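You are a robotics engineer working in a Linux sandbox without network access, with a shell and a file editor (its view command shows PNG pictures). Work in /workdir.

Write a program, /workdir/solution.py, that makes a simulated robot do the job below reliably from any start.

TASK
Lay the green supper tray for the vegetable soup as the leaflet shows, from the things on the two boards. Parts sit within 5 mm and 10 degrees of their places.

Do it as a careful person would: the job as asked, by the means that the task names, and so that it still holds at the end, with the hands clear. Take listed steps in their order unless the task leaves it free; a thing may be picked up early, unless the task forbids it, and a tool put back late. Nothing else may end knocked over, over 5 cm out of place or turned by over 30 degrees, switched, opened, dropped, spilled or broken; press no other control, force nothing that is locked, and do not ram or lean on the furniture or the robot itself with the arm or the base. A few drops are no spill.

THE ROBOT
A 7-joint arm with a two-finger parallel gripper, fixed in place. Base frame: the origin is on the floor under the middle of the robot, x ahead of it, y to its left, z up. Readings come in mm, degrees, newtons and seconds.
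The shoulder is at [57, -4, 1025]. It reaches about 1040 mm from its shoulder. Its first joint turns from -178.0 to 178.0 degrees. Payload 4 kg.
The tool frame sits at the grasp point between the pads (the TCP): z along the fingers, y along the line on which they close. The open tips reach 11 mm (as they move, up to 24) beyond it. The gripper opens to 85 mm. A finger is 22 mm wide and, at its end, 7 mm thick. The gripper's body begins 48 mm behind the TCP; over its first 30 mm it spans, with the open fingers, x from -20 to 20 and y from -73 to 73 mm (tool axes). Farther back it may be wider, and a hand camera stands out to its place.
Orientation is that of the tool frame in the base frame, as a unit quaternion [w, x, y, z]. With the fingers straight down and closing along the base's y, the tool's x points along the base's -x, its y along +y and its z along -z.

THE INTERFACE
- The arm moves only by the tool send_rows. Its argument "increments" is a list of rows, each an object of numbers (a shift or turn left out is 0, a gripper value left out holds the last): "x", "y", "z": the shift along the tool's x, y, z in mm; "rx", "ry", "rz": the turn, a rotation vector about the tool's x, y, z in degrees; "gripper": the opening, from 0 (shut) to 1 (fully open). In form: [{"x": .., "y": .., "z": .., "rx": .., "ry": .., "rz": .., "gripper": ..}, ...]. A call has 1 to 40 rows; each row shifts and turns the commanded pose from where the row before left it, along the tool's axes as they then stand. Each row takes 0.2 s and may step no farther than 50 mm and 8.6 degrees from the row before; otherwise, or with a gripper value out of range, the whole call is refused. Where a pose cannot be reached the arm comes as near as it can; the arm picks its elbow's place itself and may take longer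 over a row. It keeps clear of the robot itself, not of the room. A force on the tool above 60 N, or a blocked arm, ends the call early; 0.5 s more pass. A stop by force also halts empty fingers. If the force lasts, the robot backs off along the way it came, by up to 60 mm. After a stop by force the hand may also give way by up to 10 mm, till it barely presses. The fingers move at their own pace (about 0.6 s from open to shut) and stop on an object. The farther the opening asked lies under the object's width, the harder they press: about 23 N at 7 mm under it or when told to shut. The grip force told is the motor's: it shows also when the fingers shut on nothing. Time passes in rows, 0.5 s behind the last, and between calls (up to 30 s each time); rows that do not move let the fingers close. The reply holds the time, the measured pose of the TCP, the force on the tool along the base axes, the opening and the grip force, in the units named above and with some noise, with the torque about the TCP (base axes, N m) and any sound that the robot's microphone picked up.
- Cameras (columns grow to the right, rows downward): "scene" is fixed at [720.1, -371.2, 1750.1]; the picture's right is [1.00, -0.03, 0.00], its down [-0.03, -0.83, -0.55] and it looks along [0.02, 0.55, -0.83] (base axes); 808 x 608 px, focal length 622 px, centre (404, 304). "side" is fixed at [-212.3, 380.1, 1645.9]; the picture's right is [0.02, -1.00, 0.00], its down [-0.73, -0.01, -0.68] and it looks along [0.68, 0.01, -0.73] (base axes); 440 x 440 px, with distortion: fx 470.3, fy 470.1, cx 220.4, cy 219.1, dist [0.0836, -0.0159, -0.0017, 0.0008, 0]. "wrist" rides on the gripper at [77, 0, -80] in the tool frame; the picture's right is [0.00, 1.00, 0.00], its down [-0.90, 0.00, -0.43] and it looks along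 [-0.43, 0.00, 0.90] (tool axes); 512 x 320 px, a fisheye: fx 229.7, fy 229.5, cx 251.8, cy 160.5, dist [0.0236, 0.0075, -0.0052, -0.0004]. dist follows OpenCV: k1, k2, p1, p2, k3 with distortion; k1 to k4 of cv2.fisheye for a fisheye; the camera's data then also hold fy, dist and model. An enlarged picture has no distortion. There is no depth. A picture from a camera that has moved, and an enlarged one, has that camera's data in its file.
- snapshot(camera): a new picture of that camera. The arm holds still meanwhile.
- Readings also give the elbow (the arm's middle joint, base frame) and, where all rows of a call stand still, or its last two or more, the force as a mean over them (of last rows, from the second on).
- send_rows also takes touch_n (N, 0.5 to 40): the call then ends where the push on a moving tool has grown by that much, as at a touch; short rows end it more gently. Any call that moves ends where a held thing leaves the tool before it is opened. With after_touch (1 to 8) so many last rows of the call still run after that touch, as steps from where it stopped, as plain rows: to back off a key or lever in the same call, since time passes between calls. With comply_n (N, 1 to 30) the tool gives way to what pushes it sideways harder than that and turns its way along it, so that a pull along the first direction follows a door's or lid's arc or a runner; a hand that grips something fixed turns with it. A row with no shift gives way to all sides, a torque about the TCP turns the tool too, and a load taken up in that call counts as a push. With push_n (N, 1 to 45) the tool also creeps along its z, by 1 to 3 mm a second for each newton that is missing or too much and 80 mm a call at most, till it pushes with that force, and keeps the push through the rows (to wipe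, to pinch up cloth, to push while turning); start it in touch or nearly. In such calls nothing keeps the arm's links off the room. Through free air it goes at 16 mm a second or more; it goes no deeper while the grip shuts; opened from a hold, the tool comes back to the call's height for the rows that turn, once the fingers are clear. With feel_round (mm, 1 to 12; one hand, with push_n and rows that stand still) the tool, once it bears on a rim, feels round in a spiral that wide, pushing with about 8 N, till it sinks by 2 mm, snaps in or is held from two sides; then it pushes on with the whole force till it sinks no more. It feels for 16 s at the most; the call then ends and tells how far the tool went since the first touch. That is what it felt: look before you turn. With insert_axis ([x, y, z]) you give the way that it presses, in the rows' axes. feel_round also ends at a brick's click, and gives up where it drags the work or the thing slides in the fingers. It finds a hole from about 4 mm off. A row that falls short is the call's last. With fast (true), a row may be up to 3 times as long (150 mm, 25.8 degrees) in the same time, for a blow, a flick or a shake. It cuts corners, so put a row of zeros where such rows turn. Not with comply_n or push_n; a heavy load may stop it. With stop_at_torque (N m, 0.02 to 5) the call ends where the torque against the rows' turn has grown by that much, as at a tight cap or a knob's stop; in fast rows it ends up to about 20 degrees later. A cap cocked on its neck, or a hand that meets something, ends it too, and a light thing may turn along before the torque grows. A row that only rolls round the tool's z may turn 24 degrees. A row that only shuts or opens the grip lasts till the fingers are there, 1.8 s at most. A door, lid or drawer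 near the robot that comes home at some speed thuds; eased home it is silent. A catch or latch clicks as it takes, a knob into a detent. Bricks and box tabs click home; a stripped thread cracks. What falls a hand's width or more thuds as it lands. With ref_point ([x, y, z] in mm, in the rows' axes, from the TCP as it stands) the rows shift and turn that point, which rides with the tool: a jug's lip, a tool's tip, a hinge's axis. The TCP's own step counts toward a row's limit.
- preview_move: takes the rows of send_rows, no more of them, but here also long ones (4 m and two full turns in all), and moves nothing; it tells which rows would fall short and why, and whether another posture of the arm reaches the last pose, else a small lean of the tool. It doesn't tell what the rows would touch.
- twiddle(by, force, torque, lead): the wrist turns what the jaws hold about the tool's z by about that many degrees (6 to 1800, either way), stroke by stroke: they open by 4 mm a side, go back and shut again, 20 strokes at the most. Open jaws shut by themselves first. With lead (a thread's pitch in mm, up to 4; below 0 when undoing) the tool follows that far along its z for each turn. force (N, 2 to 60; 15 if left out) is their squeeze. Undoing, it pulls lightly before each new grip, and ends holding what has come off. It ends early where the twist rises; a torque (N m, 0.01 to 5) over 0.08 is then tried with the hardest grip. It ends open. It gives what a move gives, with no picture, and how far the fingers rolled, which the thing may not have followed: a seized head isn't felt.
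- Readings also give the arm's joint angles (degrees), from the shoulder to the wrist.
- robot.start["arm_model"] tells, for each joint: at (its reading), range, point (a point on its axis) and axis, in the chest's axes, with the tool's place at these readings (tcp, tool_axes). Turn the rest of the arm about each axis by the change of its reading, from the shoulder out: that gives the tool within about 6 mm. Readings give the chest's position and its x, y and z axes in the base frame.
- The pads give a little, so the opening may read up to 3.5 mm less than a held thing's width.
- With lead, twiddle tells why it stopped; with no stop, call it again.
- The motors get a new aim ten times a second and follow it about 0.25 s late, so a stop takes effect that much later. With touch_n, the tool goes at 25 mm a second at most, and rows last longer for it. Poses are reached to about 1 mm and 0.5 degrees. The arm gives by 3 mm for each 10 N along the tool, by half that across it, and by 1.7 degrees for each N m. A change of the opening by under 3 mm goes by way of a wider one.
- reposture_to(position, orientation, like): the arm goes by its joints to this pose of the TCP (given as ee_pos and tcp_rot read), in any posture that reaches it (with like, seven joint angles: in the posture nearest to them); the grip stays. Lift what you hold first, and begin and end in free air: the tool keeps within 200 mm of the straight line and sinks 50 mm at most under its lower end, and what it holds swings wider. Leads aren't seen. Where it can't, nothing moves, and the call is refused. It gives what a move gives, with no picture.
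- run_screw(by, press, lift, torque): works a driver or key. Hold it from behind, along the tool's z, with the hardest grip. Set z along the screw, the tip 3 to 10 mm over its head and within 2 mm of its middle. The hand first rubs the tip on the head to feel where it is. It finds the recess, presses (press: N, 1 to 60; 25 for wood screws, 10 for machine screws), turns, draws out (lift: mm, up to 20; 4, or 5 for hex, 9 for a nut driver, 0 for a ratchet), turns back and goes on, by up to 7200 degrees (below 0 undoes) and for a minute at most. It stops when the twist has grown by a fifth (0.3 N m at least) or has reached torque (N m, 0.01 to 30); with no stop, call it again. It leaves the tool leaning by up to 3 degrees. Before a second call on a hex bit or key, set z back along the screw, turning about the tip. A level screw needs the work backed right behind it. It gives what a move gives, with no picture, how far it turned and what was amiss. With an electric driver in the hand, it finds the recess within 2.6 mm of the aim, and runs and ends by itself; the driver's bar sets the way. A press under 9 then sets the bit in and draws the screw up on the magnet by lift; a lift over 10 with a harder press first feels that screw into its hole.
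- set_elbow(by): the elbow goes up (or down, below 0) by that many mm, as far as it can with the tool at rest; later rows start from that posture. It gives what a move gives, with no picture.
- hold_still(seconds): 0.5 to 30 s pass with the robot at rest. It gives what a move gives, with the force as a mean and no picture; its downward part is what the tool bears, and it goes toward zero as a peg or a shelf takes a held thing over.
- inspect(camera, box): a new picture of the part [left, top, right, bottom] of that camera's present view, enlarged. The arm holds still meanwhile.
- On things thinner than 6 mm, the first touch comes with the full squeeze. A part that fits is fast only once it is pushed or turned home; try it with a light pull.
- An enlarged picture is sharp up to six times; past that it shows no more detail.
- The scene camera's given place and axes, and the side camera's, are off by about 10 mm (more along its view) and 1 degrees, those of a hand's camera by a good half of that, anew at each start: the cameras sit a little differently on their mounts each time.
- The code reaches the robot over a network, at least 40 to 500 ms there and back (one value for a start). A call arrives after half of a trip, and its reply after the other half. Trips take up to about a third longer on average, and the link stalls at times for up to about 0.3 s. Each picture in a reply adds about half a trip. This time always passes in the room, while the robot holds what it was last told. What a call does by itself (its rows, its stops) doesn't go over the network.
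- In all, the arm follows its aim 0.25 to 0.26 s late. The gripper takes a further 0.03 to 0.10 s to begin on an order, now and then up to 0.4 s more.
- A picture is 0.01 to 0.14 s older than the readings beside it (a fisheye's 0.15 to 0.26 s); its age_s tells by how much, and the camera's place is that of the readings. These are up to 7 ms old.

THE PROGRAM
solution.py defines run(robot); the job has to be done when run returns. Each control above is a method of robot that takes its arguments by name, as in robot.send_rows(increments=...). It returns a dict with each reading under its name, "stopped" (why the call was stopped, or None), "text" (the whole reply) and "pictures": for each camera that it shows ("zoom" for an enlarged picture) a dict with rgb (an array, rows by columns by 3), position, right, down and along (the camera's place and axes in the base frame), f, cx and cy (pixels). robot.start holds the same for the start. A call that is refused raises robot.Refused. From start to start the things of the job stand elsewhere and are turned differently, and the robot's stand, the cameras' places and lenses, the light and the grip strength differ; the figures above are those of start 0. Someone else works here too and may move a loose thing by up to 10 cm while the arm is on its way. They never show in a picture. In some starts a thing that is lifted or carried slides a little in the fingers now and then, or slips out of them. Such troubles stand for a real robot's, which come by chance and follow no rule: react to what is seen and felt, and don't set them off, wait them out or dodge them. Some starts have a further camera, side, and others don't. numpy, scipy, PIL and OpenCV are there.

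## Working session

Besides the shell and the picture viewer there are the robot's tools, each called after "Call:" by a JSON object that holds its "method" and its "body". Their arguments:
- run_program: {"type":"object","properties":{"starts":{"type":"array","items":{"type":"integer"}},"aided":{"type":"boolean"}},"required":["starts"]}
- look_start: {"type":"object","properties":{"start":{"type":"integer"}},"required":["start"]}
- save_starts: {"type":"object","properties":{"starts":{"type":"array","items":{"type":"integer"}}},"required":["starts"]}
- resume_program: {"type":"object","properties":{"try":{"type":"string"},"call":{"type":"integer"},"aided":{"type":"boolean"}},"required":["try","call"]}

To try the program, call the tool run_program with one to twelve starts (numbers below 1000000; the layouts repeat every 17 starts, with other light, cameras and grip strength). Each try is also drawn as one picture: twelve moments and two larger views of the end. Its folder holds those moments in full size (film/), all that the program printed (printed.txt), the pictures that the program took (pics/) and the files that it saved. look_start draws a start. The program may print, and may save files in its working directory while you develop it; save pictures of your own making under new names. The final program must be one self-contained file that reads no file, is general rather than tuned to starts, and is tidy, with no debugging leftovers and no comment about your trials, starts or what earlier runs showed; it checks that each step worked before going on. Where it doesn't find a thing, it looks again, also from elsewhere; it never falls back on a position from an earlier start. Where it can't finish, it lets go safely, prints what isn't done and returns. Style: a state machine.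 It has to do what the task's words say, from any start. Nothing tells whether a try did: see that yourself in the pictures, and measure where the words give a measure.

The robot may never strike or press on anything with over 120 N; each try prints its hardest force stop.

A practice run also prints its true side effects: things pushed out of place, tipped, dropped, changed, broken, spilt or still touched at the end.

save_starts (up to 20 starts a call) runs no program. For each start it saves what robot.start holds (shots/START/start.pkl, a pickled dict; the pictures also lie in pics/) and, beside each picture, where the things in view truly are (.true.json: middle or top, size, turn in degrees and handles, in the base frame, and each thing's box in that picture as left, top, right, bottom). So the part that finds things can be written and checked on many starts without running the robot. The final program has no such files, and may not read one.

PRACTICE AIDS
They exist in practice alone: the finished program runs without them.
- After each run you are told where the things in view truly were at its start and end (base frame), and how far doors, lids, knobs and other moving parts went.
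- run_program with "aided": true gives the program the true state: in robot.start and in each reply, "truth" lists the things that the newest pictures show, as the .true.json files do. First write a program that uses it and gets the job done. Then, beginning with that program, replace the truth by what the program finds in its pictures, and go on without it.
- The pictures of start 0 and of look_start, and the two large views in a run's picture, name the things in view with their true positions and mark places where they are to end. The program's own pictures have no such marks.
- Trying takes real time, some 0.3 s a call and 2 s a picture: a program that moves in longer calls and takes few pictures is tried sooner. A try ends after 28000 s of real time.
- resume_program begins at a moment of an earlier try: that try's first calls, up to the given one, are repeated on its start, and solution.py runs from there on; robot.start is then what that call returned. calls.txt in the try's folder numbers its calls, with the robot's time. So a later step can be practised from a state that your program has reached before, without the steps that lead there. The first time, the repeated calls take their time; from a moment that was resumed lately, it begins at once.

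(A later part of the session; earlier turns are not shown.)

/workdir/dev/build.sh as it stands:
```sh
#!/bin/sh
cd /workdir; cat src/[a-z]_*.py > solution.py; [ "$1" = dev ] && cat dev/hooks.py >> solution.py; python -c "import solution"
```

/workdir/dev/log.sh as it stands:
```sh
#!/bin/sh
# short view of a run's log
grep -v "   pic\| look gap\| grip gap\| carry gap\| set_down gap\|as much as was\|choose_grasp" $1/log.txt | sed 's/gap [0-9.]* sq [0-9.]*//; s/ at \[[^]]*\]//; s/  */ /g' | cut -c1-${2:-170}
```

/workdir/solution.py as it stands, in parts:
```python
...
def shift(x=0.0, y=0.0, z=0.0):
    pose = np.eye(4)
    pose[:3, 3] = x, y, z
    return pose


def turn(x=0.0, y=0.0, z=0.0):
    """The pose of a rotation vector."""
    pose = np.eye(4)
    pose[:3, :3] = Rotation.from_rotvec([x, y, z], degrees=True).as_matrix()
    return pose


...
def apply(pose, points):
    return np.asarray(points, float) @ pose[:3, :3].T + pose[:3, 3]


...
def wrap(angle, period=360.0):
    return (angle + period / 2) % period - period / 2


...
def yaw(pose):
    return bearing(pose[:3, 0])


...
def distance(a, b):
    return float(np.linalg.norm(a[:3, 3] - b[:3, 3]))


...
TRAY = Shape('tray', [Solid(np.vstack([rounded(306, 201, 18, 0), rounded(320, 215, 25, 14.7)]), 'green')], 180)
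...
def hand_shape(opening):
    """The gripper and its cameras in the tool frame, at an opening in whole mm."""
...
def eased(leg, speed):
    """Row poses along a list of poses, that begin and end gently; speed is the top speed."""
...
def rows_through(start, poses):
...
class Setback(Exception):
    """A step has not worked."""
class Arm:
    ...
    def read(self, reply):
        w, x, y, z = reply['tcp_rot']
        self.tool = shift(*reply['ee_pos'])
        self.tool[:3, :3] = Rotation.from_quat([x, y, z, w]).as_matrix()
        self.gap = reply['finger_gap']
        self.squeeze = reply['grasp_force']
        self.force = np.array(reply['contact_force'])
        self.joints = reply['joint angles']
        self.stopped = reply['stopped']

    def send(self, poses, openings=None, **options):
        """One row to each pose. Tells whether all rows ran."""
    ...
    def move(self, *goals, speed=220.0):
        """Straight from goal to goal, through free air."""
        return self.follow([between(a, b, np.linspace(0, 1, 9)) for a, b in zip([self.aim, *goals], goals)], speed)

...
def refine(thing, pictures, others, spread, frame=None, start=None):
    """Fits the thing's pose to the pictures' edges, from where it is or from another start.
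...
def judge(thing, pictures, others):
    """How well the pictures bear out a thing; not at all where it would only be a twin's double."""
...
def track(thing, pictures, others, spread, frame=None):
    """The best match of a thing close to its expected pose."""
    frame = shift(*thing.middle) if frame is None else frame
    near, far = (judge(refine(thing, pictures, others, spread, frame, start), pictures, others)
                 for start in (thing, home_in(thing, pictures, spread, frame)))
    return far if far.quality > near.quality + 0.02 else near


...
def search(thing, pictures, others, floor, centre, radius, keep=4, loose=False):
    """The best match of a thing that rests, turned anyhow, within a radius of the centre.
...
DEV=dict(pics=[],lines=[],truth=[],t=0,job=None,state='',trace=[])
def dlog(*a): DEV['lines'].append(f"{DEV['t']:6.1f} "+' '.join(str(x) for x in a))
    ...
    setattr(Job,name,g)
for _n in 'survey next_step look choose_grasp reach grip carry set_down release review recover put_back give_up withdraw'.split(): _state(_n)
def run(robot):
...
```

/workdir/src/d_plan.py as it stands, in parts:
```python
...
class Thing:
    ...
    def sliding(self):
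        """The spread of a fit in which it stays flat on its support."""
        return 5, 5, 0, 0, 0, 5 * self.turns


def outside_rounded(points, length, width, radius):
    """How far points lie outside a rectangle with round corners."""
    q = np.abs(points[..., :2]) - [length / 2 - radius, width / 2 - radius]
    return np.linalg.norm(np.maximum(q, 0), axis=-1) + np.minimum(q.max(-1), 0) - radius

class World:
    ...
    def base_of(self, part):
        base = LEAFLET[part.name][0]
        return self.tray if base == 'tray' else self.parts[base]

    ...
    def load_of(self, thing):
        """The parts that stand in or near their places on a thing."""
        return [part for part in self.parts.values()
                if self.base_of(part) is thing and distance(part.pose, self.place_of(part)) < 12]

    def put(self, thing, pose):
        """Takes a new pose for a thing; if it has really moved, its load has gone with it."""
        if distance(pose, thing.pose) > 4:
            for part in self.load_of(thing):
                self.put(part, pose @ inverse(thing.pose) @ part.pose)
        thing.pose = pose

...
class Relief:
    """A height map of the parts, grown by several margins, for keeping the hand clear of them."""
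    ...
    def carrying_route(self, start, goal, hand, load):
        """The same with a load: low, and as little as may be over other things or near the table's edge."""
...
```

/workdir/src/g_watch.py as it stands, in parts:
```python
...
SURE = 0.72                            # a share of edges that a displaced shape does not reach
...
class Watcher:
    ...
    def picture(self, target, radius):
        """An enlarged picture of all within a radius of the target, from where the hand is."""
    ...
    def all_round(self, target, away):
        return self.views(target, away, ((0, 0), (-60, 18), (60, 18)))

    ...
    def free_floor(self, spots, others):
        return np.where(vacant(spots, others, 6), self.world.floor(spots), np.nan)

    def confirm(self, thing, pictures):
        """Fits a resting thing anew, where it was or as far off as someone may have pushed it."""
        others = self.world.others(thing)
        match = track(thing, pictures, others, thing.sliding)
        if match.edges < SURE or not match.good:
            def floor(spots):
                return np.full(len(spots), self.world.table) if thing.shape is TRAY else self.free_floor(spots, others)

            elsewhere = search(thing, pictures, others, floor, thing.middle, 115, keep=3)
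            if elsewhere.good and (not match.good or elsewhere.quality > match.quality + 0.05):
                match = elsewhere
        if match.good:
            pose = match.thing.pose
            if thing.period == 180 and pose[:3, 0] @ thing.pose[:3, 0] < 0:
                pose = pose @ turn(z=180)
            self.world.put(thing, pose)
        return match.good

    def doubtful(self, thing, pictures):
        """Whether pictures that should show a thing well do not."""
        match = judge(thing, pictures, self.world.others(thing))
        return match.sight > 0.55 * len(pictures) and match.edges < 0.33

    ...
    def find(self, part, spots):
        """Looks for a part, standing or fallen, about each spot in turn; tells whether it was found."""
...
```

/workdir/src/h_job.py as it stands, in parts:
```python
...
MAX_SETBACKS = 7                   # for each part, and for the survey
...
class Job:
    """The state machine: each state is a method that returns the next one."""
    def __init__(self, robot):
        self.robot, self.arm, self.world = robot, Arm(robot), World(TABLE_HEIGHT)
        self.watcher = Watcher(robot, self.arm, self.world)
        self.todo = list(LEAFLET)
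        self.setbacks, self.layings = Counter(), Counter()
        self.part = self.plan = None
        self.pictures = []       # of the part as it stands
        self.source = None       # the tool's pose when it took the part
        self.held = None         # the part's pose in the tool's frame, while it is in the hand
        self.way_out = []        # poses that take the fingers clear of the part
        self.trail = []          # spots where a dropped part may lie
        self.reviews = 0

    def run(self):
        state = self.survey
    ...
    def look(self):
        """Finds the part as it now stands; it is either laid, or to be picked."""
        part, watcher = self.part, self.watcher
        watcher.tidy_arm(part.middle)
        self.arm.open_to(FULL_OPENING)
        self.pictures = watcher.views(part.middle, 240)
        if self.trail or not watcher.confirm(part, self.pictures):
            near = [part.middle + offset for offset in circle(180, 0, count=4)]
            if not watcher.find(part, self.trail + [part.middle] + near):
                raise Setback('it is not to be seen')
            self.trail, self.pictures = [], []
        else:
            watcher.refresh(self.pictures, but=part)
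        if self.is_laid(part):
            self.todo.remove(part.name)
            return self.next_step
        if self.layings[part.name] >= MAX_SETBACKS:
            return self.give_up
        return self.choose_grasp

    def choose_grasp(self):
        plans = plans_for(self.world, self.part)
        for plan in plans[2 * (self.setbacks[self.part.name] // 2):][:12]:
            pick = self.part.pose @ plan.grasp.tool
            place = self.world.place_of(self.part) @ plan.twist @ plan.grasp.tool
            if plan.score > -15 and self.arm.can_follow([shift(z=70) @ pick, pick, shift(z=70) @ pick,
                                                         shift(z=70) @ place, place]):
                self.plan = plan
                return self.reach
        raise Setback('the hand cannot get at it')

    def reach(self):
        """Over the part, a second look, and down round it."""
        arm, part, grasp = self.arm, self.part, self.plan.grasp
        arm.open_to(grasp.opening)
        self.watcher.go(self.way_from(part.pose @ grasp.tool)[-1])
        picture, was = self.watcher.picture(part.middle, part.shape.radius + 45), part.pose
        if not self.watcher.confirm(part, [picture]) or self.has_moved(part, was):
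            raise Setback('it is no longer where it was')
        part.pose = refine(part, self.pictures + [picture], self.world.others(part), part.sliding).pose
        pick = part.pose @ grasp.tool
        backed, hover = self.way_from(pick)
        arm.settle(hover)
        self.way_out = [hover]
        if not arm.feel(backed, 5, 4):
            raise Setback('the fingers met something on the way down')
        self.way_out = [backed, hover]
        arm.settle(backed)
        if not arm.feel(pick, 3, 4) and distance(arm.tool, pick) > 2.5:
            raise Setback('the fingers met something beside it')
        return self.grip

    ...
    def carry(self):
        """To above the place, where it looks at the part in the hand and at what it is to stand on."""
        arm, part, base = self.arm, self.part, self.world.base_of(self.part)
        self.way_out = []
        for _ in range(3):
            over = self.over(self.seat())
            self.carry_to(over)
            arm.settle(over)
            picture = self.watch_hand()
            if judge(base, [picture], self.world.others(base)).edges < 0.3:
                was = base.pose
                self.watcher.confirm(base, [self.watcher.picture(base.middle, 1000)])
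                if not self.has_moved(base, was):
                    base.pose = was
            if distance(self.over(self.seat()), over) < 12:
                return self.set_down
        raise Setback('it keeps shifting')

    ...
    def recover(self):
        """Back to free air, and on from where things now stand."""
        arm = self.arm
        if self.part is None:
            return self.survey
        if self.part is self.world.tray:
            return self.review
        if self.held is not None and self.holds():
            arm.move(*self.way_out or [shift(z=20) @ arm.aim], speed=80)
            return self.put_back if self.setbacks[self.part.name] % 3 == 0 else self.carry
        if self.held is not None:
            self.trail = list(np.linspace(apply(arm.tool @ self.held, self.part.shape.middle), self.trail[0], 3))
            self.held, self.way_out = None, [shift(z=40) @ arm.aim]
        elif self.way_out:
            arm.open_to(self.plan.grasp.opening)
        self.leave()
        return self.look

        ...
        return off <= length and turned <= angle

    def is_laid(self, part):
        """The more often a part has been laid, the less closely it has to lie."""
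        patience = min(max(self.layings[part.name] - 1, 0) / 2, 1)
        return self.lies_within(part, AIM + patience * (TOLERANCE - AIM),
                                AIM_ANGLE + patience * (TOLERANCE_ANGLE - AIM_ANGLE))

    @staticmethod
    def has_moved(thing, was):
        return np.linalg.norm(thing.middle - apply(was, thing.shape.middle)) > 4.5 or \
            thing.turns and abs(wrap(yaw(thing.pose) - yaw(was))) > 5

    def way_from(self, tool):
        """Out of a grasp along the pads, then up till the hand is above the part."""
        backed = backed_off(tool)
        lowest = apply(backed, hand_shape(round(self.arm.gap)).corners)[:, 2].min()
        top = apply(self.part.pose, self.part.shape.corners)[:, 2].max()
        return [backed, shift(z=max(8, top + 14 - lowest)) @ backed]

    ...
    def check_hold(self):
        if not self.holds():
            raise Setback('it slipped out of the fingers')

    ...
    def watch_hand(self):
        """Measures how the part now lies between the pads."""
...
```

```bash
cd /workdir; sh dev/log.sh runs/014_start2 | sed -n '/almond oil cruet next_step/,$p' | grep -v route | cut -c1-150 | head -120
```

```text
 446.4 almond oil cruet next_step misplaced [1. 0.] out/side 0.9 -0.4 ERR [ 0.4 0. -1.7] tilt 0/0
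 453.9 track saucer n1 0.83/0.92/1.0 lean 0 moved 0.3 ERR [ 0.4 -0.4 -0.4] tilt 0/0 0.6s
 453.9 saucer reach score 24.8 pick -15 [ 39. -10. 0.] place -2
 466.1 track saucer n1 0.84/0.92/0.8 lean 0 moved 0.3 ERR [ 0.1 -0.5 -0.4] tilt 0/0 0.7s
 479.3 track saucer n1 0.92/0.93/0.7 lean 18 moved 1.2 ERR [ 0.7 0.2 -0.4] tilt 18/18 0.7s
 493.2 track saucer n1 0.92/0.83/0.7 lean 18 moved 0.6 ERR [ 0.4 -0.2 -0.2] tilt 18/19 0.7s
 503.1 saucer release seat err [-0.8 -1.2 0.1] F [ 0.2 -1.1 -0.1]
 518.3 reposture [44. 19. -1. 94. 2. 56. -6.]
 522.8 track saucer n1 0.95/0.88/1.0 lean 0 moved 3.6 ERR [ 0.7 -0.4 -1.2] tilt 0/0 0.6s
 522.8 saucer reach score 31.8 pick 13 [49. 11. 0.] place 13
 533.5 track saucer n1 0.72/0.77/0.8 lean 0 moved 2.2 ERR [-0.5 1.4 -1.2] tilt 0/0 0.6s
 547.1 track saucer n1 0.89/0.53/0.7 lean 8 moved 3.4 ERR [ 0.7 -1.5 0.9] tilt 8/8 0.7s
 552.3 track saucer n1 0.93/0.63/0.7 lean 8 moved 2.2 ERR [ 0.4 0.2 -0.7] tilt 8/8 0.7s
 552.3 track tray n1 0.00/0.00/0.0 NOTGOOD lean 0 moved 0.6 ERR [ 0.1 0.1 -0.4] tilt 0/0 yaw 0.8 0.8s
 552.3 search tray n1 0.27/0.67/0.2 NOTGOOD lean 0 ERR [-31.2 80.6 -0.4] tilt 0/0 yaw -66.6 0.9s
 563.8 saucer release seat err [-0.5 -0.2 0.5] F [-0.3 -0.5 -0.6]
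 576.8 track saucer n1 0.93/0.88/1.0 lean 0 moved 1.7 ERR [-0.1 -0.4 -1.2] tilt 0/0 0.6s
 576.8 saucer next_step misplaced [1.7 0. ] out/side -1.6 -0.3 ERR [-0.1 -0.4 -1.2] tilt 0/0
 582.2 track bowl n1 0.92/0.85/1.0 lean 0 moved 0.3 ERR [ 0.1 -0.9 -0.4] tilt 0/0 0.6s
 582.2 bowl reach score 35.6 pick 60 [-4. -8. 0.] place 58
 591.5 track bowl n1 0.89/0.69/0.9 lean 0 moved 0.4 ERR [ 0.1 -0.5 -0.4] tilt 0/0 0.4s
 607.4 track bowl n1 0.88/0.75/0.7 lean 2 moved 10.5 ERR [-0.1 -1. -0.9] tilt 2/2 0.9s
 618.6 track bowl n1 0.86/0.80/0.7 lean 1 moved 1.5 ERR [ 0.5 -0.5 -1.4] tilt 1/1 0.8s
 628.9 bowl release seat err [-0.7 -0.8 -0.7] F [-0.7 -0.3 0.8]
 637.4 track bowl n1 0.94/0.82/1.0 lean 0 moved 0.9 ERR [ 0.5 -0.1 -0.7] tilt 0/0 0.6s
 637.4 bowl next_step misplaced [0.9 0. ] out/side -0.0 0.9 ERR [ 0.5 -0.1 -0.7] tilt 0/0
 642.8 track toast rack n1 0.66/0.91/1.0 lean 0 moved 0.3 ERR [ 0.5 -0.6 0.1] tilt 0/0 yaw -0.1 0.3s
 642.8 search toast rack n1 0.66/0.91/1.0 lean 0 ERR [ 0.5 -0.6 0.1] tilt 0/0 yaw -0.1 2.3s
 642.8 toast rack reach score 30.9 pick 138 [7. 7. 0.] place 43
 654.5 track toast rack n1 0.69/0.82/1.0 lean 0 moved 0.3 ERR [ 0.7 -0.7 0.1] tilt 0/0 yaw -0.2 0.6s
 654.5 search toast rack n1 0.67/0.90/1.0 lean 0 ERR [ 0.7 -0.8 0.1] tilt 0/0 yaw -0.3 1.7s
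 672.9 track toast rack n1 0.67/0.89/0.9 lean 0 moved 0.6 ERR [ 0.1 -0.4 -1.4] tilt 0/0 yaw -0.2 0.6s
 686.2 track toast rack n1 0.72/0.64/0.9 lean 0 moved 0.6 ERR [-0.3 -0.7 -1. ] tilt 0/0 yaw 0.5 0.7s
 692.4 toast rack release seat err [ 0.9 -0.2 -0. ] F [ 0.5 1.1 -0.5]
 700.9 track toast rack n1 0.63/0.68/1.0 lean 0 moved 1.6 ERR [ 0.7 0.5 -0.7] tilt 0/0 yaw -0.1 0.5s
 700.9 search toast rack n1 0.64/0.71/1.0 lean 0 ERR [ 0.7 0.5 -0.7] tilt 0/0 yaw -0.1 2.0s
 700.9 toast rack next_step misplaced [1.7 0.3] out/side 1.2 -1.0 ERR [ 0.7 0.5 -0.7] tilt 0/0 yaw -0.1
 709.2 track far toast n1 0.87/0.78/1.0 lean 0 moved 0.1 ERR [-0.1 -0.1 -0.4] tilt 0/0 yaw 0.1 0.3s
 709.2 far toast reach score 17.9 pick -48 [-15. -13. 0.] place -48
 717.1 track far toast n1 0.80/0.80/1.0 lean 0 moved 0.4 ERR [ 0.1 -0.5 -0.4] tilt 0/0 yaw -0.1 0.3s
 730.2 track far toast n1 0.75/0.82/0.5 lean 1 moved 1.0 ERR [ 0.8 -0.5 -1. ] tilt 1/1 yaw 0.2 0.4s
 743.7 track far toast n1 0.87/0.76/0.5 lean 4 moved 0.8 ERR [ 0.8 -0.4 -0.5] tilt 4/4 yaw -0.1 0.4s
 753.7 far toast release seat err [ 0.8 -0.8 0.9] F [0.9 0.5 0.5]
 764.7 track far toast n1 0.90/0.79/1.0 lean 0 moved 0.5 ERR [ 0.6 0.4 -1.2] tilt 0/0 yaw -0.2 0.4s
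 764.7 far toast next_step misplaced [0.5 0. ] out/side 0.5 -0.1 ERR [ 0.6 0.4 -1.2] tilt 0/0 yaw -0.2
 770.9 track middle toast n1 0.71/0.76/1.0 lean 0 moved 0.3 ERR [ 0.3 -0.1 -0.4] tilt 0/0 yaw 0.2 0.4s
 770.9 search middle toast n1 0.71/0.84/1.0 lean 0 ERR [ 0.3 -0.1 -0.4] tilt 0/0 yaw 0.2 1.7s
 770.9 middle toast reach score 11.0 pick -48 [-11. -10. 0.] place 133
 780.9 track middle toast n1 0.74/0.82/1.0 lean 0 moved 0.8 ERR [ 0.4 -0.8 -0.4] tilt 0/0 yaw -0.2 0.3s
 797.0 track middle toast n1 0.80/0.82/0.5 lean 1 moved 1.0 ERR [-0. 0.1 -1.6] tilt 1/0 yaw -0.3 0.4s
 814.1 track middle toast n1 0.88/0.76/0.5 lean 4 moved 0.7 ERR [ 0.5 0.1 -1.4] tilt 4/4 yaw 0.0 0.4s
 824.6 middle toast release seat err [-0.5 0.4 -0.8] F [-0.7 0.6 0.7]
 836.8 track middle toast n1 0.94/0.67/0.8 lean 0 moved 0.6 ERR [-0.1 -0.1 -1.2] tilt 0/0 yaw 0.3 0.4s
 836.8 middle toast next_step misplaced [0.6 0.4] out/side -0.6 0.3 ERR [-0.1 -0.1 -1.2] tilt 0/0 yaw 0.3
 843.1 track near toast n1 0.87/0.76/1.0 lean 0 moved 0.7 ERR [ 0.6 0.5 -0.4] tilt 0/0 yaw 0.1 0.3s
 843.1 near toast reach score 18.7 pick 132 [-7. -7. 0.] place 133
 855.2 track near toast n1 0.71/0.74/1.0 lean 0 moved 0.6 ERR [ 0.2 0.9 -0.4] tilt 0/0 yaw -0.0 0.4s
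 855.2 search near toast n1 0.71/0.89/1.0 lean 0 ERR [ 0.5 0.6 -0.4] tilt 0/0 yaw -0.0 1.9s
 873.2 track near toast n1 0.80/0.86/0.6 lean 1 moved 2.4 ERR [ 1.4 -1.1 -2.6] tilt 1/0 yaw -0.0 0.4s
 886.7 track near toast n1 0.86/0.65/0.7 lean 4 moved 0.4 ERR [ 1.6 -1.1 -3.4] tilt 4/4 yaw -0.4 0.4s
 897.1 near toast release seat err [-1.5 -0.9 -1.1] F [ 0.7 -0.8 0.5]
 909.8 track near toast n1 0.91/0.78/1.0 lean 0 moved 2.6 ERR [-0.4 0.2 -1.2] tilt 0/0 yaw 0.1 0.3s
 909.8 DOUBT far toast
 909.8 track far toast n1 0.68/0.79/0.8 lean 0 moved 2.0 ERR [-0.1 0.4 -1.2] tilt 0/0 yaw 0.2 0.2s
 909.8 search far toast n1 0.67/0.78/0.8 lean 0 ERR [ 2.1 0.5 -7.2] tilt 0/0 yaw -0.2 1.7s
 909.8 DOUBT middle toast
 909.8 track middle toast n1 0.89/0.69/0.8 lean 0 moved 2.0 ERR [ 0.4 -0.4 -1.2] tilt 0/0 yaw 0.4 0.2s
 909.8 near toast next_step misplaced [2.6 0.2] out/side 2.4 1.0 ERR [-0.4 0.2 -1.2] tilt 0/0 yaw 0.1
 919.2 track spoon n1 0.90/0.77/1.0 lean 0 moved 0.3 ERR [ 1.9 -1.3 -0.4] tilt 0/23 yaw -0.2 0.5s
 919.2 spoon reach score 26.6 pick 138 [27. 30. 0.] place 43
 929.3 track spoon n1 0.89/0.79/1.0 lean 0 moved 0.5 ERR [ 1.4 -1.3 -0.4] tilt 0/23 yaw -0.3 0.5s
 944.1 track spoon n1 0.84/0.69/0.8 lean 0 moved 0.3 ERR [ 1.3 -1.8 0. ] tilt 0/23 yaw 0.4 0.7s
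 958.0 track spoon n1 0.88/0.66/0.8 lean 1 moved 0.7 ERR [-1.1 -0.9 1. ] tilt 1/23 yaw 0.0 0.7s
 967.7 spoon release seat err [ 0. -0.2 0.5] F [1. 0. 0.4]
 977.1 track spoon n1 0.84/0.74/1.0 lean 0 moved 0.7 ERR [-1.1 -1.2 -1.2] tilt 0/23 yaw 0.1 0.6s
 977.1 spoon next_step misplaced [0.7 0. ] out/side 0.5 -0.4 ERR [-1.1 -1.2 -1.2] tilt 0/23 yaw 0.1
 977.1 spoon review 
 994.1 track tray n3 0.89/0.83/2.3 lean 0 moved 0.2 ERR [ 0.6 0.1 -0.4] tilt 0/0 yaw 0.2 2.4s
 994.1 track cruet block n3 0.87/0.67/1.8 lean 0 moved 1.1 ERR [ 0.2 0. -1.2] tilt 0/0 yaw -0.0 0.8s
 994.1 track salt pot n3 0.81/0.90/2.1 lean 0 moved 0.9 ERR [ 0.9 -0.4 -1.2] tilt 0/0 0.6s
 994.1 track pepper pot n3 0.68/0.70/2.1 lean 0 moved 0.6 ERR [ 0.5 -0.1 -1.2] tilt 0/0 0.7s
 994.1 search pepper pot n3 0.00/0.00/0.0 NOTGOOD lean 0 ERR [-0. -0.5 -1.2] tilt 0/0 2.1s
 994.1 track olive oil cruet n3 0.62/0.79/2.6 lean 0 moved 0.8 ERR [ 1.1 0.4 -1.7] tilt 0/0 0.7s
 994.1 search olive oil cruet n3 0.00/0.00/0.0 NOTGOOD lean 0 ERR [ 0.6 -0.3 -1.7] tilt 0/0 1.7s
 994.1 track almond oil cruet n3 0.64/0.78/2.6 lean 0 moved 0.9 ERR [ 1.3 0. -1.7] tilt 0/0 0.7s
 994.1 search almond oil cruet n3 0.00/0.00/0.0 NOTGOOD lean 0 ERR [ 0.4 0. -1.7] tilt 0/0 2.0s
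 994.1 track saucer n3 0.92/0.30/1.1 lean 0 moved 0.7 ERR [ 0.5 -0.7 -1.2] tilt 0/0 0.7s
 994.1 track bowl n3 0.91/0.79/3.0 lean 0 moved 0.1 ERR [ 0.4 -0.2 -0.7] tilt 0/0 0.7s
 994.1 track toast rack n3 0.57/0.29/1.6 lean 0 moved 2.0 ERR [ 0.4 0. -0.7] tilt 0/0 yaw 0.2 0.6s
 994.1 search toast rack n3 0.00/0.00/0.0 NOTGOOD lean 0 ERR [ 1.7 1.5 -0.7] tilt 0/0 yaw -0.1 5.1s
 994.1 track far toast n3 0.77/0.74/2.6 lean 0 moved 0.2 ERR [ 0. 0.5 -1.2] tilt 0/0 yaw 0.2 0.5s
 994.1 track middle toast n3 0.80/0.68/2.6 lean 0 moved 0.2 ERR [ 0.6 -0.4 -1.2] tilt 0/0 yaw 0.4 0.5s
 994.1 track near toast n3 0.80/0.75/2.6 lean 0 moved 0.4 ERR [-0.1 0.5 -1.2] tilt 0/0 yaw -0.1 0.5s
 994.1 track spoon n3 0.81/0.69/3.0 lean 0 moved 0.1 ERR [-1. -1.3 -1.2] tilt 0/23 yaw 0.2 0.6s
 994.1 tray withdraw 
1017.0 FINAL [('cruet ', 1.2, 0.2), ('salt p', 2.0, 0.0), ('pepper', 1.0, 0.0), ('olive ', 1.2, 0.0), ('almond', 0.7, 0.0), ('saucer', 1.0, 0.0), ('bo
```

```bash
cd /workdir; ls -la runs/014_start2 | head -20; ls runs/014_start2/film | head -30; head -5 runs/014_start2/calls.txt; du -sh runs; df -h . | tail -1; grep -c . runs/014_start2/log.txt; sh dev/log.sh runs/014_start2 | head -24 | cut -c1-140
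```

```text
total 10148
drwxr-xr-x  4 agent agent    4096 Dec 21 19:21 .
drwxr-xr-x 32 agent agent    4096 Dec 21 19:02 ..
-rw-r--r--  1 agent agent    9410 Jan  1  1970 calls.txt
drwxr-xr-x  2 agent agent    4096 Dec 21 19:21 film
-rw-r--r--  1 agent agent 1899438 Jan  1  1970 film.png
-rw-r--r--  1 agent agent   28295 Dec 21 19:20 log.txt
drwxr-xr-x  2 agent agent    4096 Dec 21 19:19 pics
-rw-r--r--  1 agent agent 7386305 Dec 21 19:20 pics.pkl
-rw-r--r--  1 agent agent      53 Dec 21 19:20 printed.txt
-rw-r--r--  1 agent agent   88771 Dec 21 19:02 solution.py
-rw-r--r--  1 agent agent  948932 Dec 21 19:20 trace.pkl
00_0s.png
01_36s.png
02_98s.png
03_158s.png
04_210s.png
05_270s.png
06_360s.png
07_448s.png
08_557s.png
09_691s.png
10_859s.png
11_1017s.png
1 0.1 s inspect
2 12.4 s reposture_to
3 13.3 s send_rows
4 17.1 s send_rows
5 17.2 s inspect
653M	runs
/dev/vda        252G  2.1G   80G   3% /
354
 0.0 survey 
 0.0 search tray n1 0.59/0.88/1.0 lean 0 ERR [-36. 20.1 -0. ] tilt 0/0 yaw 0.8 4.4s
 12.4 reposture [ 23. 11. -22. 118. 17. 27. -21.]
 35.5 calibrate (array([6.2, 2. , 7.1]), array([ 0.19, -0.46, 0.09]), 729.6)
 35.5 search tray n5 0.83/0.95/4.1 lean 0 ERR [ 0.8 -0.1 -0.4] tilt 0/0 yaw 0.2 12.5s
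 35.5 search board n5 0.70/0.37/3.3 lean 0 15.9s
 35.5 search board n5 0.66/0.51/2.1 lean 0 14.6s
 97.8 search cruet block n3 0.00/0.00/0.0 NOTGOOD lean 0 ERR [-795. -137. -739.] tilt 0/0 yaw 48.0 13.9s
 97.8 search cruet block n3 0.88/0.77/3.0 lean 0 ERR [ 0.7 -0.5 -0.4] tilt 0/0 yaw 0.1 7.5s
 97.8 search bowl n3 0.00/0.00/0.0 NOTGOOD lean 0 ERR [-361. -554. -739.] tilt 0/0 2.9s
 97.8 search bowl n3 0.90/0.83/3.0 lean 0 ERR [-0.1 -0.7 -0.4] tilt 0/0 2.9s
 97.8 search saucer n3 0.81/0.87/3.0 lean 0 ERR [ 0.1 -0.4 -0.4] tilt 0/0 2.6s
 97.8 search toast rack n3 0.65/0.83/3.0 lean 0 ERR [ 0.6 -0.9 0.1] tilt 0/0 yaw -0.2 5.4s
 97.8 search olive oil cruet n3 0.00/0.00/0.0 NOTGOOD lean 0 ERR [-683. -150. -739.] tilt 0/0 2.8s
 97.8 search olive oil cruet n3 0.68/0.74/3.0 lean 0 ERR [-0.1 -0.1 -0.4] tilt 0/0 2.6s
 97.8 search almond oil cruet n3 0.66/0.85/3.0 lean 0 ERR [-0.2 -0.4 -0.4] tilt 0/0 2.7s
 97.8 search far toast n3 0.69/0.75/3.0 lean 0 ERR [-0.1 0.1 -0.4] tilt 0/0 yaw 0.1 4.7s
 97.8 search middle toast n3 0.66/0.77/3.0 lean 0 ERR [ 0.1 -0.2 -0.4] tilt 0/0 yaw -0.2 4.6s
 97.8 search near toast n3 0.59/0.69/3.0 lean 0 ERR [ 0.7 1.2 -0.4] tilt 0/0 yaw -0.3 4.4s
 97.8 search pepper pot n3 0.67/0.59/3.0 lean 0 ERR [ 0.3 -0.3 0.1] tilt 0/0 2.7s
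 97.8 search salt pot n3 0.55/0.71/2.9 lean 0 ERR [ 0.3 -0.5 0.1] tilt 0/0 2.9s
 97.8 search spoon n3 0.00/0.00/0.0 NOTGOOD lean 0 ERR [-190. -560. -739.] tilt 0/23 yaw 42.0 6.9s
 97.8 search spoon n3 0.89/0.79/3.0 lean 0 ERR [ 1.7 -1.3 -0.4] tilt 0/23 yaw -0.4 6.3s
 133.5 track cruet block n1 0.81/0.58/1.0 lean 0 moved 0.6 ERR [ 0.5 0.1 -0.4] tilt 0/0 yaw 0.4 0.8s
```

```bash
cd /workdir; python - <<'E'
import re
def sub(path, old, new):
    s=open(path).read(); assert s.count(old)==1,(path,old[:50],s.count(old)); open(path,'w').write(s.replace(old,new))
s=open('src/g_watch.py').read()
a=s.index('    def confirm(self'); b=s.index('    def doubtful(self')
s=s[:a]+'''    def refit(self, thing, pictures):
        """The best match of a resting thing: where it was, or as far off as someone may have pushed it."""
        others = self.world.others(thing)

        def floor(spots):
            return np.full(len(spots), self.world.table) if thing.shape is TRAY else self.free_floor(spots, others)

        match = track(thing, pictures, others, thing.sliding)
        if match.edges < SURE or not match.good:
            elsewhere = search(thing, pictures, others, floor, thing.middle, 115, keep=3)
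            if elsewhere.good and elsewhere.quality > match.quality + 0.05:
                match = elsewhere
        if thing.period == 180 and match.thing.pose[:3, 0] @ thing.pose[:3, 0] < 0:
            match.thing = replace(thing, pose=match.thing.pose @ turn(z=180))
        return match

    def confirm(self, thing, pictures):
        """Takes a resting thing's pose from the pictures; a new spot has to bear a look from three sides."""
        match = self.refit(thing, pictures)
        if match.good and match.thing.has_left(thing.pose):
            match = self.refit(thing, self.all_round(match.thing.middle, 200 + thing.shape.radius / 2))
        if match.good:
            self.world.put(thing, match.thing.pose)
        return match.good

'''+s[b:]
open('src/g_watch.py','w').write(s)
sub('src/d_plan.py','''        return 5, 5, 0, 0, 0, 5 * self.turns
''','''        return 5, 5, 0, 0, 0, 5 * self.turns

    def has_left(self, pose):
        """Whether it is farther from a pose than fitting it or setting it down accounts for."""
        turned = abs(wrap(yaw(self.pose) - yaw(pose))) * self.turns
        return np.linalg.norm(self.middle - apply(pose, self.shape.middle)) > 5 or turned > 5
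''')
s=open('src/h_job.py').read()
a=s.index('    @staticmethod\n    def has_moved'); b=s.index('    def way_from')
s=s[:a]+'''    def base_stands(self, picture):
        """Whether what the held part is to stand on is still there, for all that can be seen past the part."""
        base = self.world.base_of(self.part)
        others = self.world.others(base)
        match = judge(base, [picture], others)
        if match.sight > 0.2 and match.edges > 0.4:
            return True
        match = track(base, [self.watcher.picture(base.middle, 1000)], others, base.sliding)
        if match.good and match.edges > 0.6 and base.shape is not TRAY and not match.thing.has_left(base.pose):
            self.world.put(base, match.thing.pose)
        return match.sight < 0.12 or match.edges > 0.4 and not match.thing.has_left(base.pose)

'''+s[b:]
open('src/h_job.py','w').write(s)
sub('src/h_job.py','''        picture, was = self.watcher.picture(part.middle, part.shape.radius + 45), part.pose
        if not self.watcher.confirm(part, [picture]) or self.has_moved(part, was):
            raise Setback('it is no longer where it was')
        part.pose = refine(part, self.pictures + [picture], self.world.others(part), part.sliding).pose
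''','''        picture = self.watcher.picture(part.middle, part.shape.radius + 45)
        match = self.watcher.refit(part, [picture])
        if not match.good or match.thing.has_left(part.pose):
            raise Setback('it is no longer where it was')
        part.pose = refine(match.thing, self.pictures + [picture], self.world.others(part), part.sliding).pose
''')
sub('src/h_job.py','''        arm, part, base = self.arm, self.part, self.world.base_of(self.part)
        self.way_out = []
''','''        arm = self.arm
        self.way_out = []
''')
sub('src/h_job.py','''            picture = self.watch_hand()
            if judge(base, [picture], self.world.others(base)).edges < 0.3:
                was = base.pose
                self.watcher.confirm(base, [self.watcher.picture(base.middle, 1000)])
                if not self.has_moved(base, was):
                    base.pose = was
''','''            if not self.base_stands(self.watch_hand()):
                self.base_in_doubt = True
                return self.put_back
''')
sub('src/h_job.py','''        self.reviews = 0

''','''        self.base_in_doubt = False
        self.reviews = 0

''')
sub('src/h_job.py','''        if self.is_laid(part):
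            self.todo.remove(part.name)
''','''        base = self.world.base_of(part)
        if self.base_in_doubt:
            return self.look_at_base
        if self.is_laid(part):
            self.todo.remove(part.name)
''')
sub('src/h_job.py','''    def choose_grasp(self):
''','''    def look_at_base(self):
        """Finds anew what the part is to stand on; if that has left its own place, it is laid first."""
        world, watcher, base = self.world, self.watcher, self.world.base_of(self.part)
        self.base_in_doubt = False
        self.setbacks[self.part.name] += 1
        if not watcher.confirm(base, watcher.all_round(base.middle, 300)) and base is not world.tray:
            watcher.find(base, [base.middle])
        if base is not world.tray and not self.is_laid(base) and not world.load_of(base):
            self.todo.insert(0, base.name)
        return self.next_step if self.setbacks[self.part.name] < MAX_SETBACKS else self.give_up

    def choose_grasp(self):
''')
sub('src/h_job.py','''        base = self.world.base_of(part)
        if self.base_in_doubt:''','''        if self.base_in_doubt:''')
sub('src/c_arm.py','''        self.stopped = reply['stopped']
''','''        self.stopped = reply['stopped'] or ('the arm fell short' if 'out of reach' in reply['text'] else None)
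''')
sub('dev/hooks.py',"'survey next_step look choose_grasp","'survey next_step look look_at_base choose_grasp")
open('dev/hooks.py','a').write('''
# injected drops, for practising the recovery
DROPS=%DROPS%
_carry_to=Job.carry_to; _dropped=Counter()
def carry_to(self,goal):
    n=self.part.name; arm=self.arm
    if _dropped[n]>=DROPS.get(self.part.shape.kind,0) or not DEV['state'].endswith('carry') or distance(arm.aim,goal)<60: return _carry_to(self,goal)
    _dropped[n]+=1; rng=np.random.default_rng(int(DEV['t']*1000))
    legs=Relief(self.world,without=self.part).carrying_route(arm.aim,goal,hand_shape(round(arm.gap)).points,apply(self.held,self.part.shape.points))
    P=[p for leg in legs for p in eased(leg,120)]; d=np.cumsum([1.5]+[1.5+distance(a,b) for a,b in zip(P,P[1:])]); k=max(2,min(len(P)-3,int(np.searchsorted(d,rng.uniform(.05,.98)*d[-1]))))
    arm.send(P[:k-2]) if k>40 else None
    Q=P[k-2 if k>40 else 0:k+2]; o=arm.gap+(14 if self.plan.grasp.width<5 else 7)
    rows=rows_through(arm.aim,Q); rows[-3]['gripper']=o/85
    arm.read(self.robot.send_rows(increments=rows)); arm.aim=Q[-1]
    dlog('   INJECTED DROP',apply(Q[-2]@self.held,self.part.shape.middle).round(),'height',int(apply(Q[-2]@self.held,self.part.shape.points)[:,2].min()-730))
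    arm.move(shift(z=30)@arm.aim); arm.squeeze=0
    self.check_hold()
Job.carry_to=carry_to
''')
open('dev/build.sh','w').write('''#!/bin/sh
cd /workdir; cat src/[a-z]_*.py > solution.py; [ "$1" = dev ] && sed "s/%DROPS%/dict($2)/" dev/hooks.py >> solution.py; python -c "import solution"
''')
E
sh dev/build.sh dev block=1,pot=1,cruet=1,saucer=1,bowl=1,rack=1,toast=1,spoon=1; grep -n "^DROPS" solution.py; grep -n "has_moved" src/*
```

```text
1845:DROPS=dict(block=1,pot=1,cruet=1,saucer=1,bowl=1,rack=1,toast=1,spoon=1)
```

Call:
{"method": "run_program", "body": {"starts": [7,8], "aided": true}}

```text
start 7: the program ran to its end; ended at 964 s after 363 calls; force stops 0; side effects: none; picture: runs/015_start7/film.png
truly, at the start (base frame, mm): green supper tray middle [517.0, 325.0, 738.0], turned -40.0 degrees; cruet block middle [807.0, 155.0, 752.0], turned -47.0 degrees; olive oil cruet middle [694.0, 166.0, 797.0], turned -47.0 degrees; salt pot middle [643.0, 119.0, 769.0], turned -47.0 degrees; pepper pot middle [742.0, 115.0, 769.0], turned -47.0 degrees; almond oil cruet middle [691.0, 67.0, 797.0], turned -47.0 degrees; yellow saucer middle [248.0, 647.0, 749.0], turned -50.0 degrees; yellow bowl middle [345.0, 536.0, 766.0], turned -50.0 degrees; toast rack middle [262.0, 466.0, 754.0], turned 40.0 degrees; toast half middle [763.0, -26.0, 768.0], turned -47.0 degrees; toast half middle [790.0, -2.0, 768.0], turned -47.0 degrees; toast half middle [816.0, 23.0, 768.0], turned -47.0 degrees; yellow spoon middle [176.0, 564.0, 750.0], turned -50.0 degrees
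truly, at the end (base frame, mm): green supper tray middle [519.0, 327.0, 738.0], turned -40.0 degrees; cruet block middle [560.0, 379.0, 747.0], turned -40.0 degrees; olive oil cruet middle [503.0, 427.0, 798.0], turned -1.0 degrees; salt pot middle [541.0, 392.0, 770.0], turned -50.0 degrees; pepper pot middle [576.0, 363.0, 770.0], turned -15.0 degrees; almond oil cruet middle [693.0, 251.0, 748.0], turned 140.0 degrees; yellow saucer middle [248.0, 647.0, 749.0], turned -50.0 degrees; yellow bowl middle [345.0, 536.0, 766.0], turned -50.0 degrees; toast rack middle [262.0, 466.0, 754.0], turned 40.0 degrees; toast half middle [764.0, -26.0, 768.0], turned -47.0 degrees; toast half middle [790.0, -2.0, 768.0], turned -47.0 degrees; toast half middle [816.0, 23.0, 768.0], turned -47.0 degrees; yellow spoon middle [176.0, 564.0, 750.0], turned -50.0 degrees; beech board middle [773.0, 89.0, 742.0], turned -47.0 degrees; bread slice middle [746.0, 473.0, 769.0]; bread plate middle [728.0, 468.0, 749.0], turned -45.0 degrees
cruet block: it slipped out of the fingers
salt pot: it slipped out of the fingers
pepper pot: it slipped out of the fingers
olive oil cruet: it slipped out of the fingers
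almond oil cruet: it slipped out of the fingers
almond oil cruet: the hand cannot get at it
almond oil cruet: the hand cannot get at it
almond oil cruet: the hand cannot get at it
almond oil cruet: the hand cannot get at it
almond oil cruet: the hand cannot get at it
almond oil cruet: the hand cannot get at it
Not done: almond oil cruet, saucer, bowl, toast rack, far toast, middle toast, near toast, spoon.
t 964.3 cpu 365 relaid ['cruet block']

start 8: the program ran to its end; ended at 1876 s after 733 calls; force stops 0; side effects: none; picture: runs/015_start8/film.png
truly, at the start (base frame, mm): green supper tray middle [528.0, 301.0, 738.0], turned -41.0 degrees; cruet block middle [801.0, 143.0, 752.0], turned -43.0 degrees; olive oil cruet middle [688.0, 146.0, 797.0], turned -43.0 degrees; salt pot middle [640.0, 94.0, 769.0], turned -43.0 degrees; pepper pot middle [739.0, 98.0, 769.0], turned -43.0 degrees; almond oil cruet middle [691.0, 47.0, 797.0], turned -43.0 degrees; yellow saucer middle [298.0, 651.0, 749.0], turned -45.0 degrees; yellow bowl middle [403.0, 548.0, 766.0], turned -45.0 degrees; toast rack middle [326.0, 472.0, 754.0], turned 45.0 degrees; toast half middle [771.0, -41.0, 768.0], turned -43.0 degrees; toast half middle [795.0, -15.0, 768.0], turned -43.0 degrees; toast half middle [820.0, 12.0, 768.0], turned -43.0 degrees; yellow spoon middle [233.0, 564.0, 750.0], turned -45.0 degrees; beech board middle [772.0, 74.0, 742.0], turned -43.0 degrees
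truly, at the end (base frame, mm): green supper tray middle [530.0, 302.0, 738.0], turned -40.0 degrees; cruet block middle [533.0, 383.0, 747.0], turned -40.0 degrees; olive oil cruet middle [478.0, 431.0, 798.0], turned -66.0 degrees; salt pot middle [516.0, 398.0, 770.0], turned -35.0 degrees; pepper pot middle [553.0, 367.0, 770.0], turned -54.0 degrees; almond oil cruet middle [589.0, 336.0, 798.0], turned -59.0 degrees; yellow saucer middle [446.0, 333.0, 744.0], turned -43.0 degrees; yellow bowl middle [447.0, 333.0, 765.0], turned -54.0 degrees; toast rack middle [583.0, 213.0, 749.0], turned -41.0 degrees; toast half middle [570.0, 192.0, 769.0], turned -41.0 degrees; toast half middle [600.0, 232.0, 769.0], turned -41.0 degrees; toast half middle [582.0, 215.0, 769.0], turned -41.0 degrees; yellow spoon middle [232.0, 564.0, 750.0], turned -45.0 degrees; beech board middle [772.0, 74.0, 742.0], turned -43.0 degrees; bread plate middle [728.0, 468.0, 749.0], turned -45.0 degrees; bread slice middle [746.0, 473.0, 769.0]
cruet block: it slipped out of the fingers
salt pot: it slipped out of the fingers
salt pot: it stops short of its place
pepper pot: it slipped out of the fingers
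olive oil cruet: it slipped out of the fingers
almond oil cruet: it slipped out of the fingers
saucer: it slipped out of the fingers
bowl: it slipped out of the fingers
toast rack: it slipped out of the fingers
far toast: it slipped out of the fingers
middle toast: it slipped out of the fingers
near toast: it slipped out of the fingers
near toast: the hand cannot get at it
near toast: the hand cannot get at it
near toast: the hand cannot get at it
near toast: the hand cannot get at it
near toast: the hand cannot get at it
near toast: the hand cannot get at it
Not done: near toast, spoon.
t 1876.0 cpu 588 relaid []
```

```bash
cd /workdir; f(){ sh dev/log.sh $1 200 | grep -v "route\|recover\|SETBACK it sl" | sed -n '/INJECTED/,$p' | cut -c1-135; }; f runs/015_start7 | grep -v "track.* n1 " | head -75
```

```text
 172.7 INJECTED DROP [683. 266. 779.] height 36
 199.4 track cruet block n3 0.14/0.01/2.8 NOTGOOD lean 5 moved 3.1 ERR [-153.3 134.2 -11.2] tilt 5/3 yaw 3.6 2.2s
 199.4 search cruet block n3 0.88/0.70/3.0 lean 3 ERR [-0. -0.3 -0.5] tilt 3/3 yaw -0.3 5.1s
 226.1 track cruet block n3 0.87/0.69/3.0 lean 3 moved 0.3 ERR [-0.1 -0.2 -0.7] tilt 3/3 yaw -0.3 2.3s
 226.1 cruet block reach score 32.7 pick -45 [-11. -11. 0.] place -40
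 242.1 search cruet block n1 0.37/0.61/1.0 NOTGOOD lean 0 ERR [ 0.5 -3.7 -13.7] tilt 0/3 yaw 0.3 1.3s
 270.5 cruet block release seat err [0.8 0.7 0.7] F [-1. 0.3 0.5]
 281.3 cruet block reach score 33.2 pick -40 [-6. -8. 0.] place -40
 328.0 cruet block release seat err [0.8 1.7 0.7] F [-0.6 -0.1 -0.3]
 338.8 cruet block next_step misplaced [1.8 0.1] out/side -0.5 1.7 ERR [-0.3 -0.5 -0.5] tilt 0/0 yaw -0.1
 344.9 salt pot reach score 28.1 pick -0 [0. 0. 0.] place 5
 353.1 search salt pot n1 0.69/0.64/1.0 lean 0 ERR [ 0.3 -0.6 0.8] tilt 0/0 0.5s
 371.7 INJECTED DROP [556. 228. 784.] height 23
 397.0 track salt pot n3 0.16/0.14/2.1 NOTGOOD lean 20 moved 13.2 ERR [-21.2 158. 29. ] tilt 20/91 1.8s
 397.0 search salt pot n3 0.27/0.61/3.0 NOTGOOD lean 4 ERR [-161.2 16.4 13.6] tilt 4/91 2.9s
 397.0 search salt pot n3 0.83/0.79/3.0 lean 89 ERR [ 0.7 -0.6 -1.2] tilt 89/91 yaw -28.9 22.7s
 443.6 track salt pot n3 0.85/0.80/3.0 lean 89 moved 0.3 ERR [ 0.8 -0.4 -0.9] tilt 89/91 yaw -35.6 1.9s
 443.6 salt pot reach score 9.6 pick -69 [-42. -14. 0.] place -70
 498.1 salt pot release seat err [-0.2 0.1 2.2] F [-0.2 0.7 0.7]
 510.1 salt pot next_step misplaced [1.6 0. ] out/side 1.6 -0.2 ERR [-0.3 -0.7 -0.5] tilt 0/0
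 516.0 search pepper pot n1 0.68/0.63/1.0 lean 0 ERR [ 0.1 -0.4 0.8] tilt 0/0 0.4s
 516.0 pepper pot reach score 26.2 pick 0 [0. 0. 0.] place 5
 546.9 !! ['heard: thud'] [625.4, 145.4, 856.4] [0.1, 0.3, 0.0]
 546.9 INJECTED DROP [635. 140. 853.] height 92
 571.3 track pepper pot n3 0.26/0.09/0.4 NOTGOOD lean 7 moved 1.6 ERR [-78. 228.1 1.2] tilt 7/0 1.8s
 571.3 search pepper pot n3 0.67/0.66/3.0 lean 1 ERR [-0.4 -0.7 0.7] tilt 1/0 2.9s
 597.8 track pepper pot n3 0.70/0.67/3.0 lean 0 moved 0.6 ERR [-0.1 -0.4 0.3] tilt 0/0 1.9s
 597.8 pepper pot reach score 22.7 pick 61 [0. 0. 0.] place 95
 647.6 pepper pot release seat err [-1.4 -0.2 1. ] F [ 0.7 -0.6 0.7]
 658.1 search pepper pot n1 0.00/0.00/0.0 NOTGOOD lean 0 ERR [ 2.1 -1. -0.5] tilt 0/0 0.7s
 658.1 pepper pot next_step misplaced [1.9 0. ] out/side 0.5 1.8 ERR [ 0.2 -0.6 -0.5] tilt 0/0
 664.3 olive oil cruet reach score 34.5 pick 0 [0. 0. 0.] place -10
 694.0 INJECTED DROP [664. 191. 822.] height 33
 718.4 track olive oil cruet n3 0.19/0.10/0.2 NOTGOOD lean 6 moved 2.9 ERR [-115.5 179.5 39.7] tilt 6/104 1.8s
 718.4 search olive oil cruet n3 0.00/0.00/0.0 NOTGOOD lean 0 ERR [-623. -246. -700.] tilt 0/104 2.4s
 718.4 search olive oil cruet n3 0.58/0.62/3.0 lean 105 ERR [ 0. -0.5 0.4] tilt 105/104 yaw 59.0 12.5s
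 718.4 search olive oil cruet n3 0.00/0.00/0.0 NOTGOOD lean 0 ERR [-623. -246. -700.] tilt 0/104 3.1s
 718.4 search olive oil cruet n3 0.00/0.00/0.0 NOTGOOD lean 90 ERR [-565. -246. -758.] tilt 90/104 yaw -72.0 5.9s
 763.2 track olive oil cruet n3 0.61/0.66/3.0 lean 106 moved 0.1 ERR [-0. -0.4 0.5] tilt 106/104 yaw 55.6 2.1s
 763.2 olive oil cruet reach score 16.9 pick -48 [-35. -51. 0.] place -40
 779.1 search olive oil cruet n1 0.66/0.71/0.9 lean 106 ERR [-0.9 -0.1 1.3] tilt 106/104 yaw 55.3 2.8s
 823.6 olive oil cruet release seat err [-0.1 0.8 2.5] F [-0.1 -0.9 0.4]
 835.9 olive oil cruet next_step misplaced [2.1 0. ] out/side -2.0 0.6 ERR [ 0.4 -0.4 -1. ] tilt 0/0
 842.6 almond oil cruet reach score 34.9 pick 0 [0. 0. 0.] place -10
 868.9 INJECTED DROP [691. 157. 817.] height 29
 893.8 track almond oil cruet n3 0.30/0.10/2.0 NOTGOOD lean 9 moved 13.7 ERR [-76.1 81.9 35.4] tilt 9/90 1.8s
 893.8 search almond oil cruet n3 0.00/0.00/0.0 NOTGOOD lean 0 ERR [-693. -251. -690.] tilt 0/90 2.5s
 893.8 search almond oil cruet n3 0.66/0.66/3.0 lean 92 ERR [-0.3 -0.5 0.8] tilt 92/90 yaw 34.2 9.2s
 925.1 track almond oil cruet n3 0.70/0.73/3.0 lean 92 moved 0.8 ERR [ 0.1 -0.3 0.1] tilt 92/90 yaw 31.9 1.3s
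 925.1 SETBACK the hand cannot get at it
 935.1 reposture [ 30. 37. 16. 64. -11. 70. 5.]
 939.5 SETBACK the hand cannot get at it
 944.1 SETBACK the hand cannot get at it
 948.8 SETBACK the hand cannot get at it
 953.0 search almond oil cruet n1 0.71/0.78/1.0 lean 92 ERR [-0.3 -0.1 0.7] tilt 92/90 yaw 32.0 3.1s
 953.0 SETBACK the hand cannot get at it
 960.6 SETBACK the hand cannot get at it
 960.6 almond oil cruet give_up 
 960.6 almond oil cruet withdraw 
 964.3 FINAL [('cruet ', 2.6, 0.2), ('salt p', 2.2, 0.0), ('pepper', 1.9, 0.0), ('olive ', 2.1, 0.0), ('almond', 121.0, 91.9), ('saucer
```

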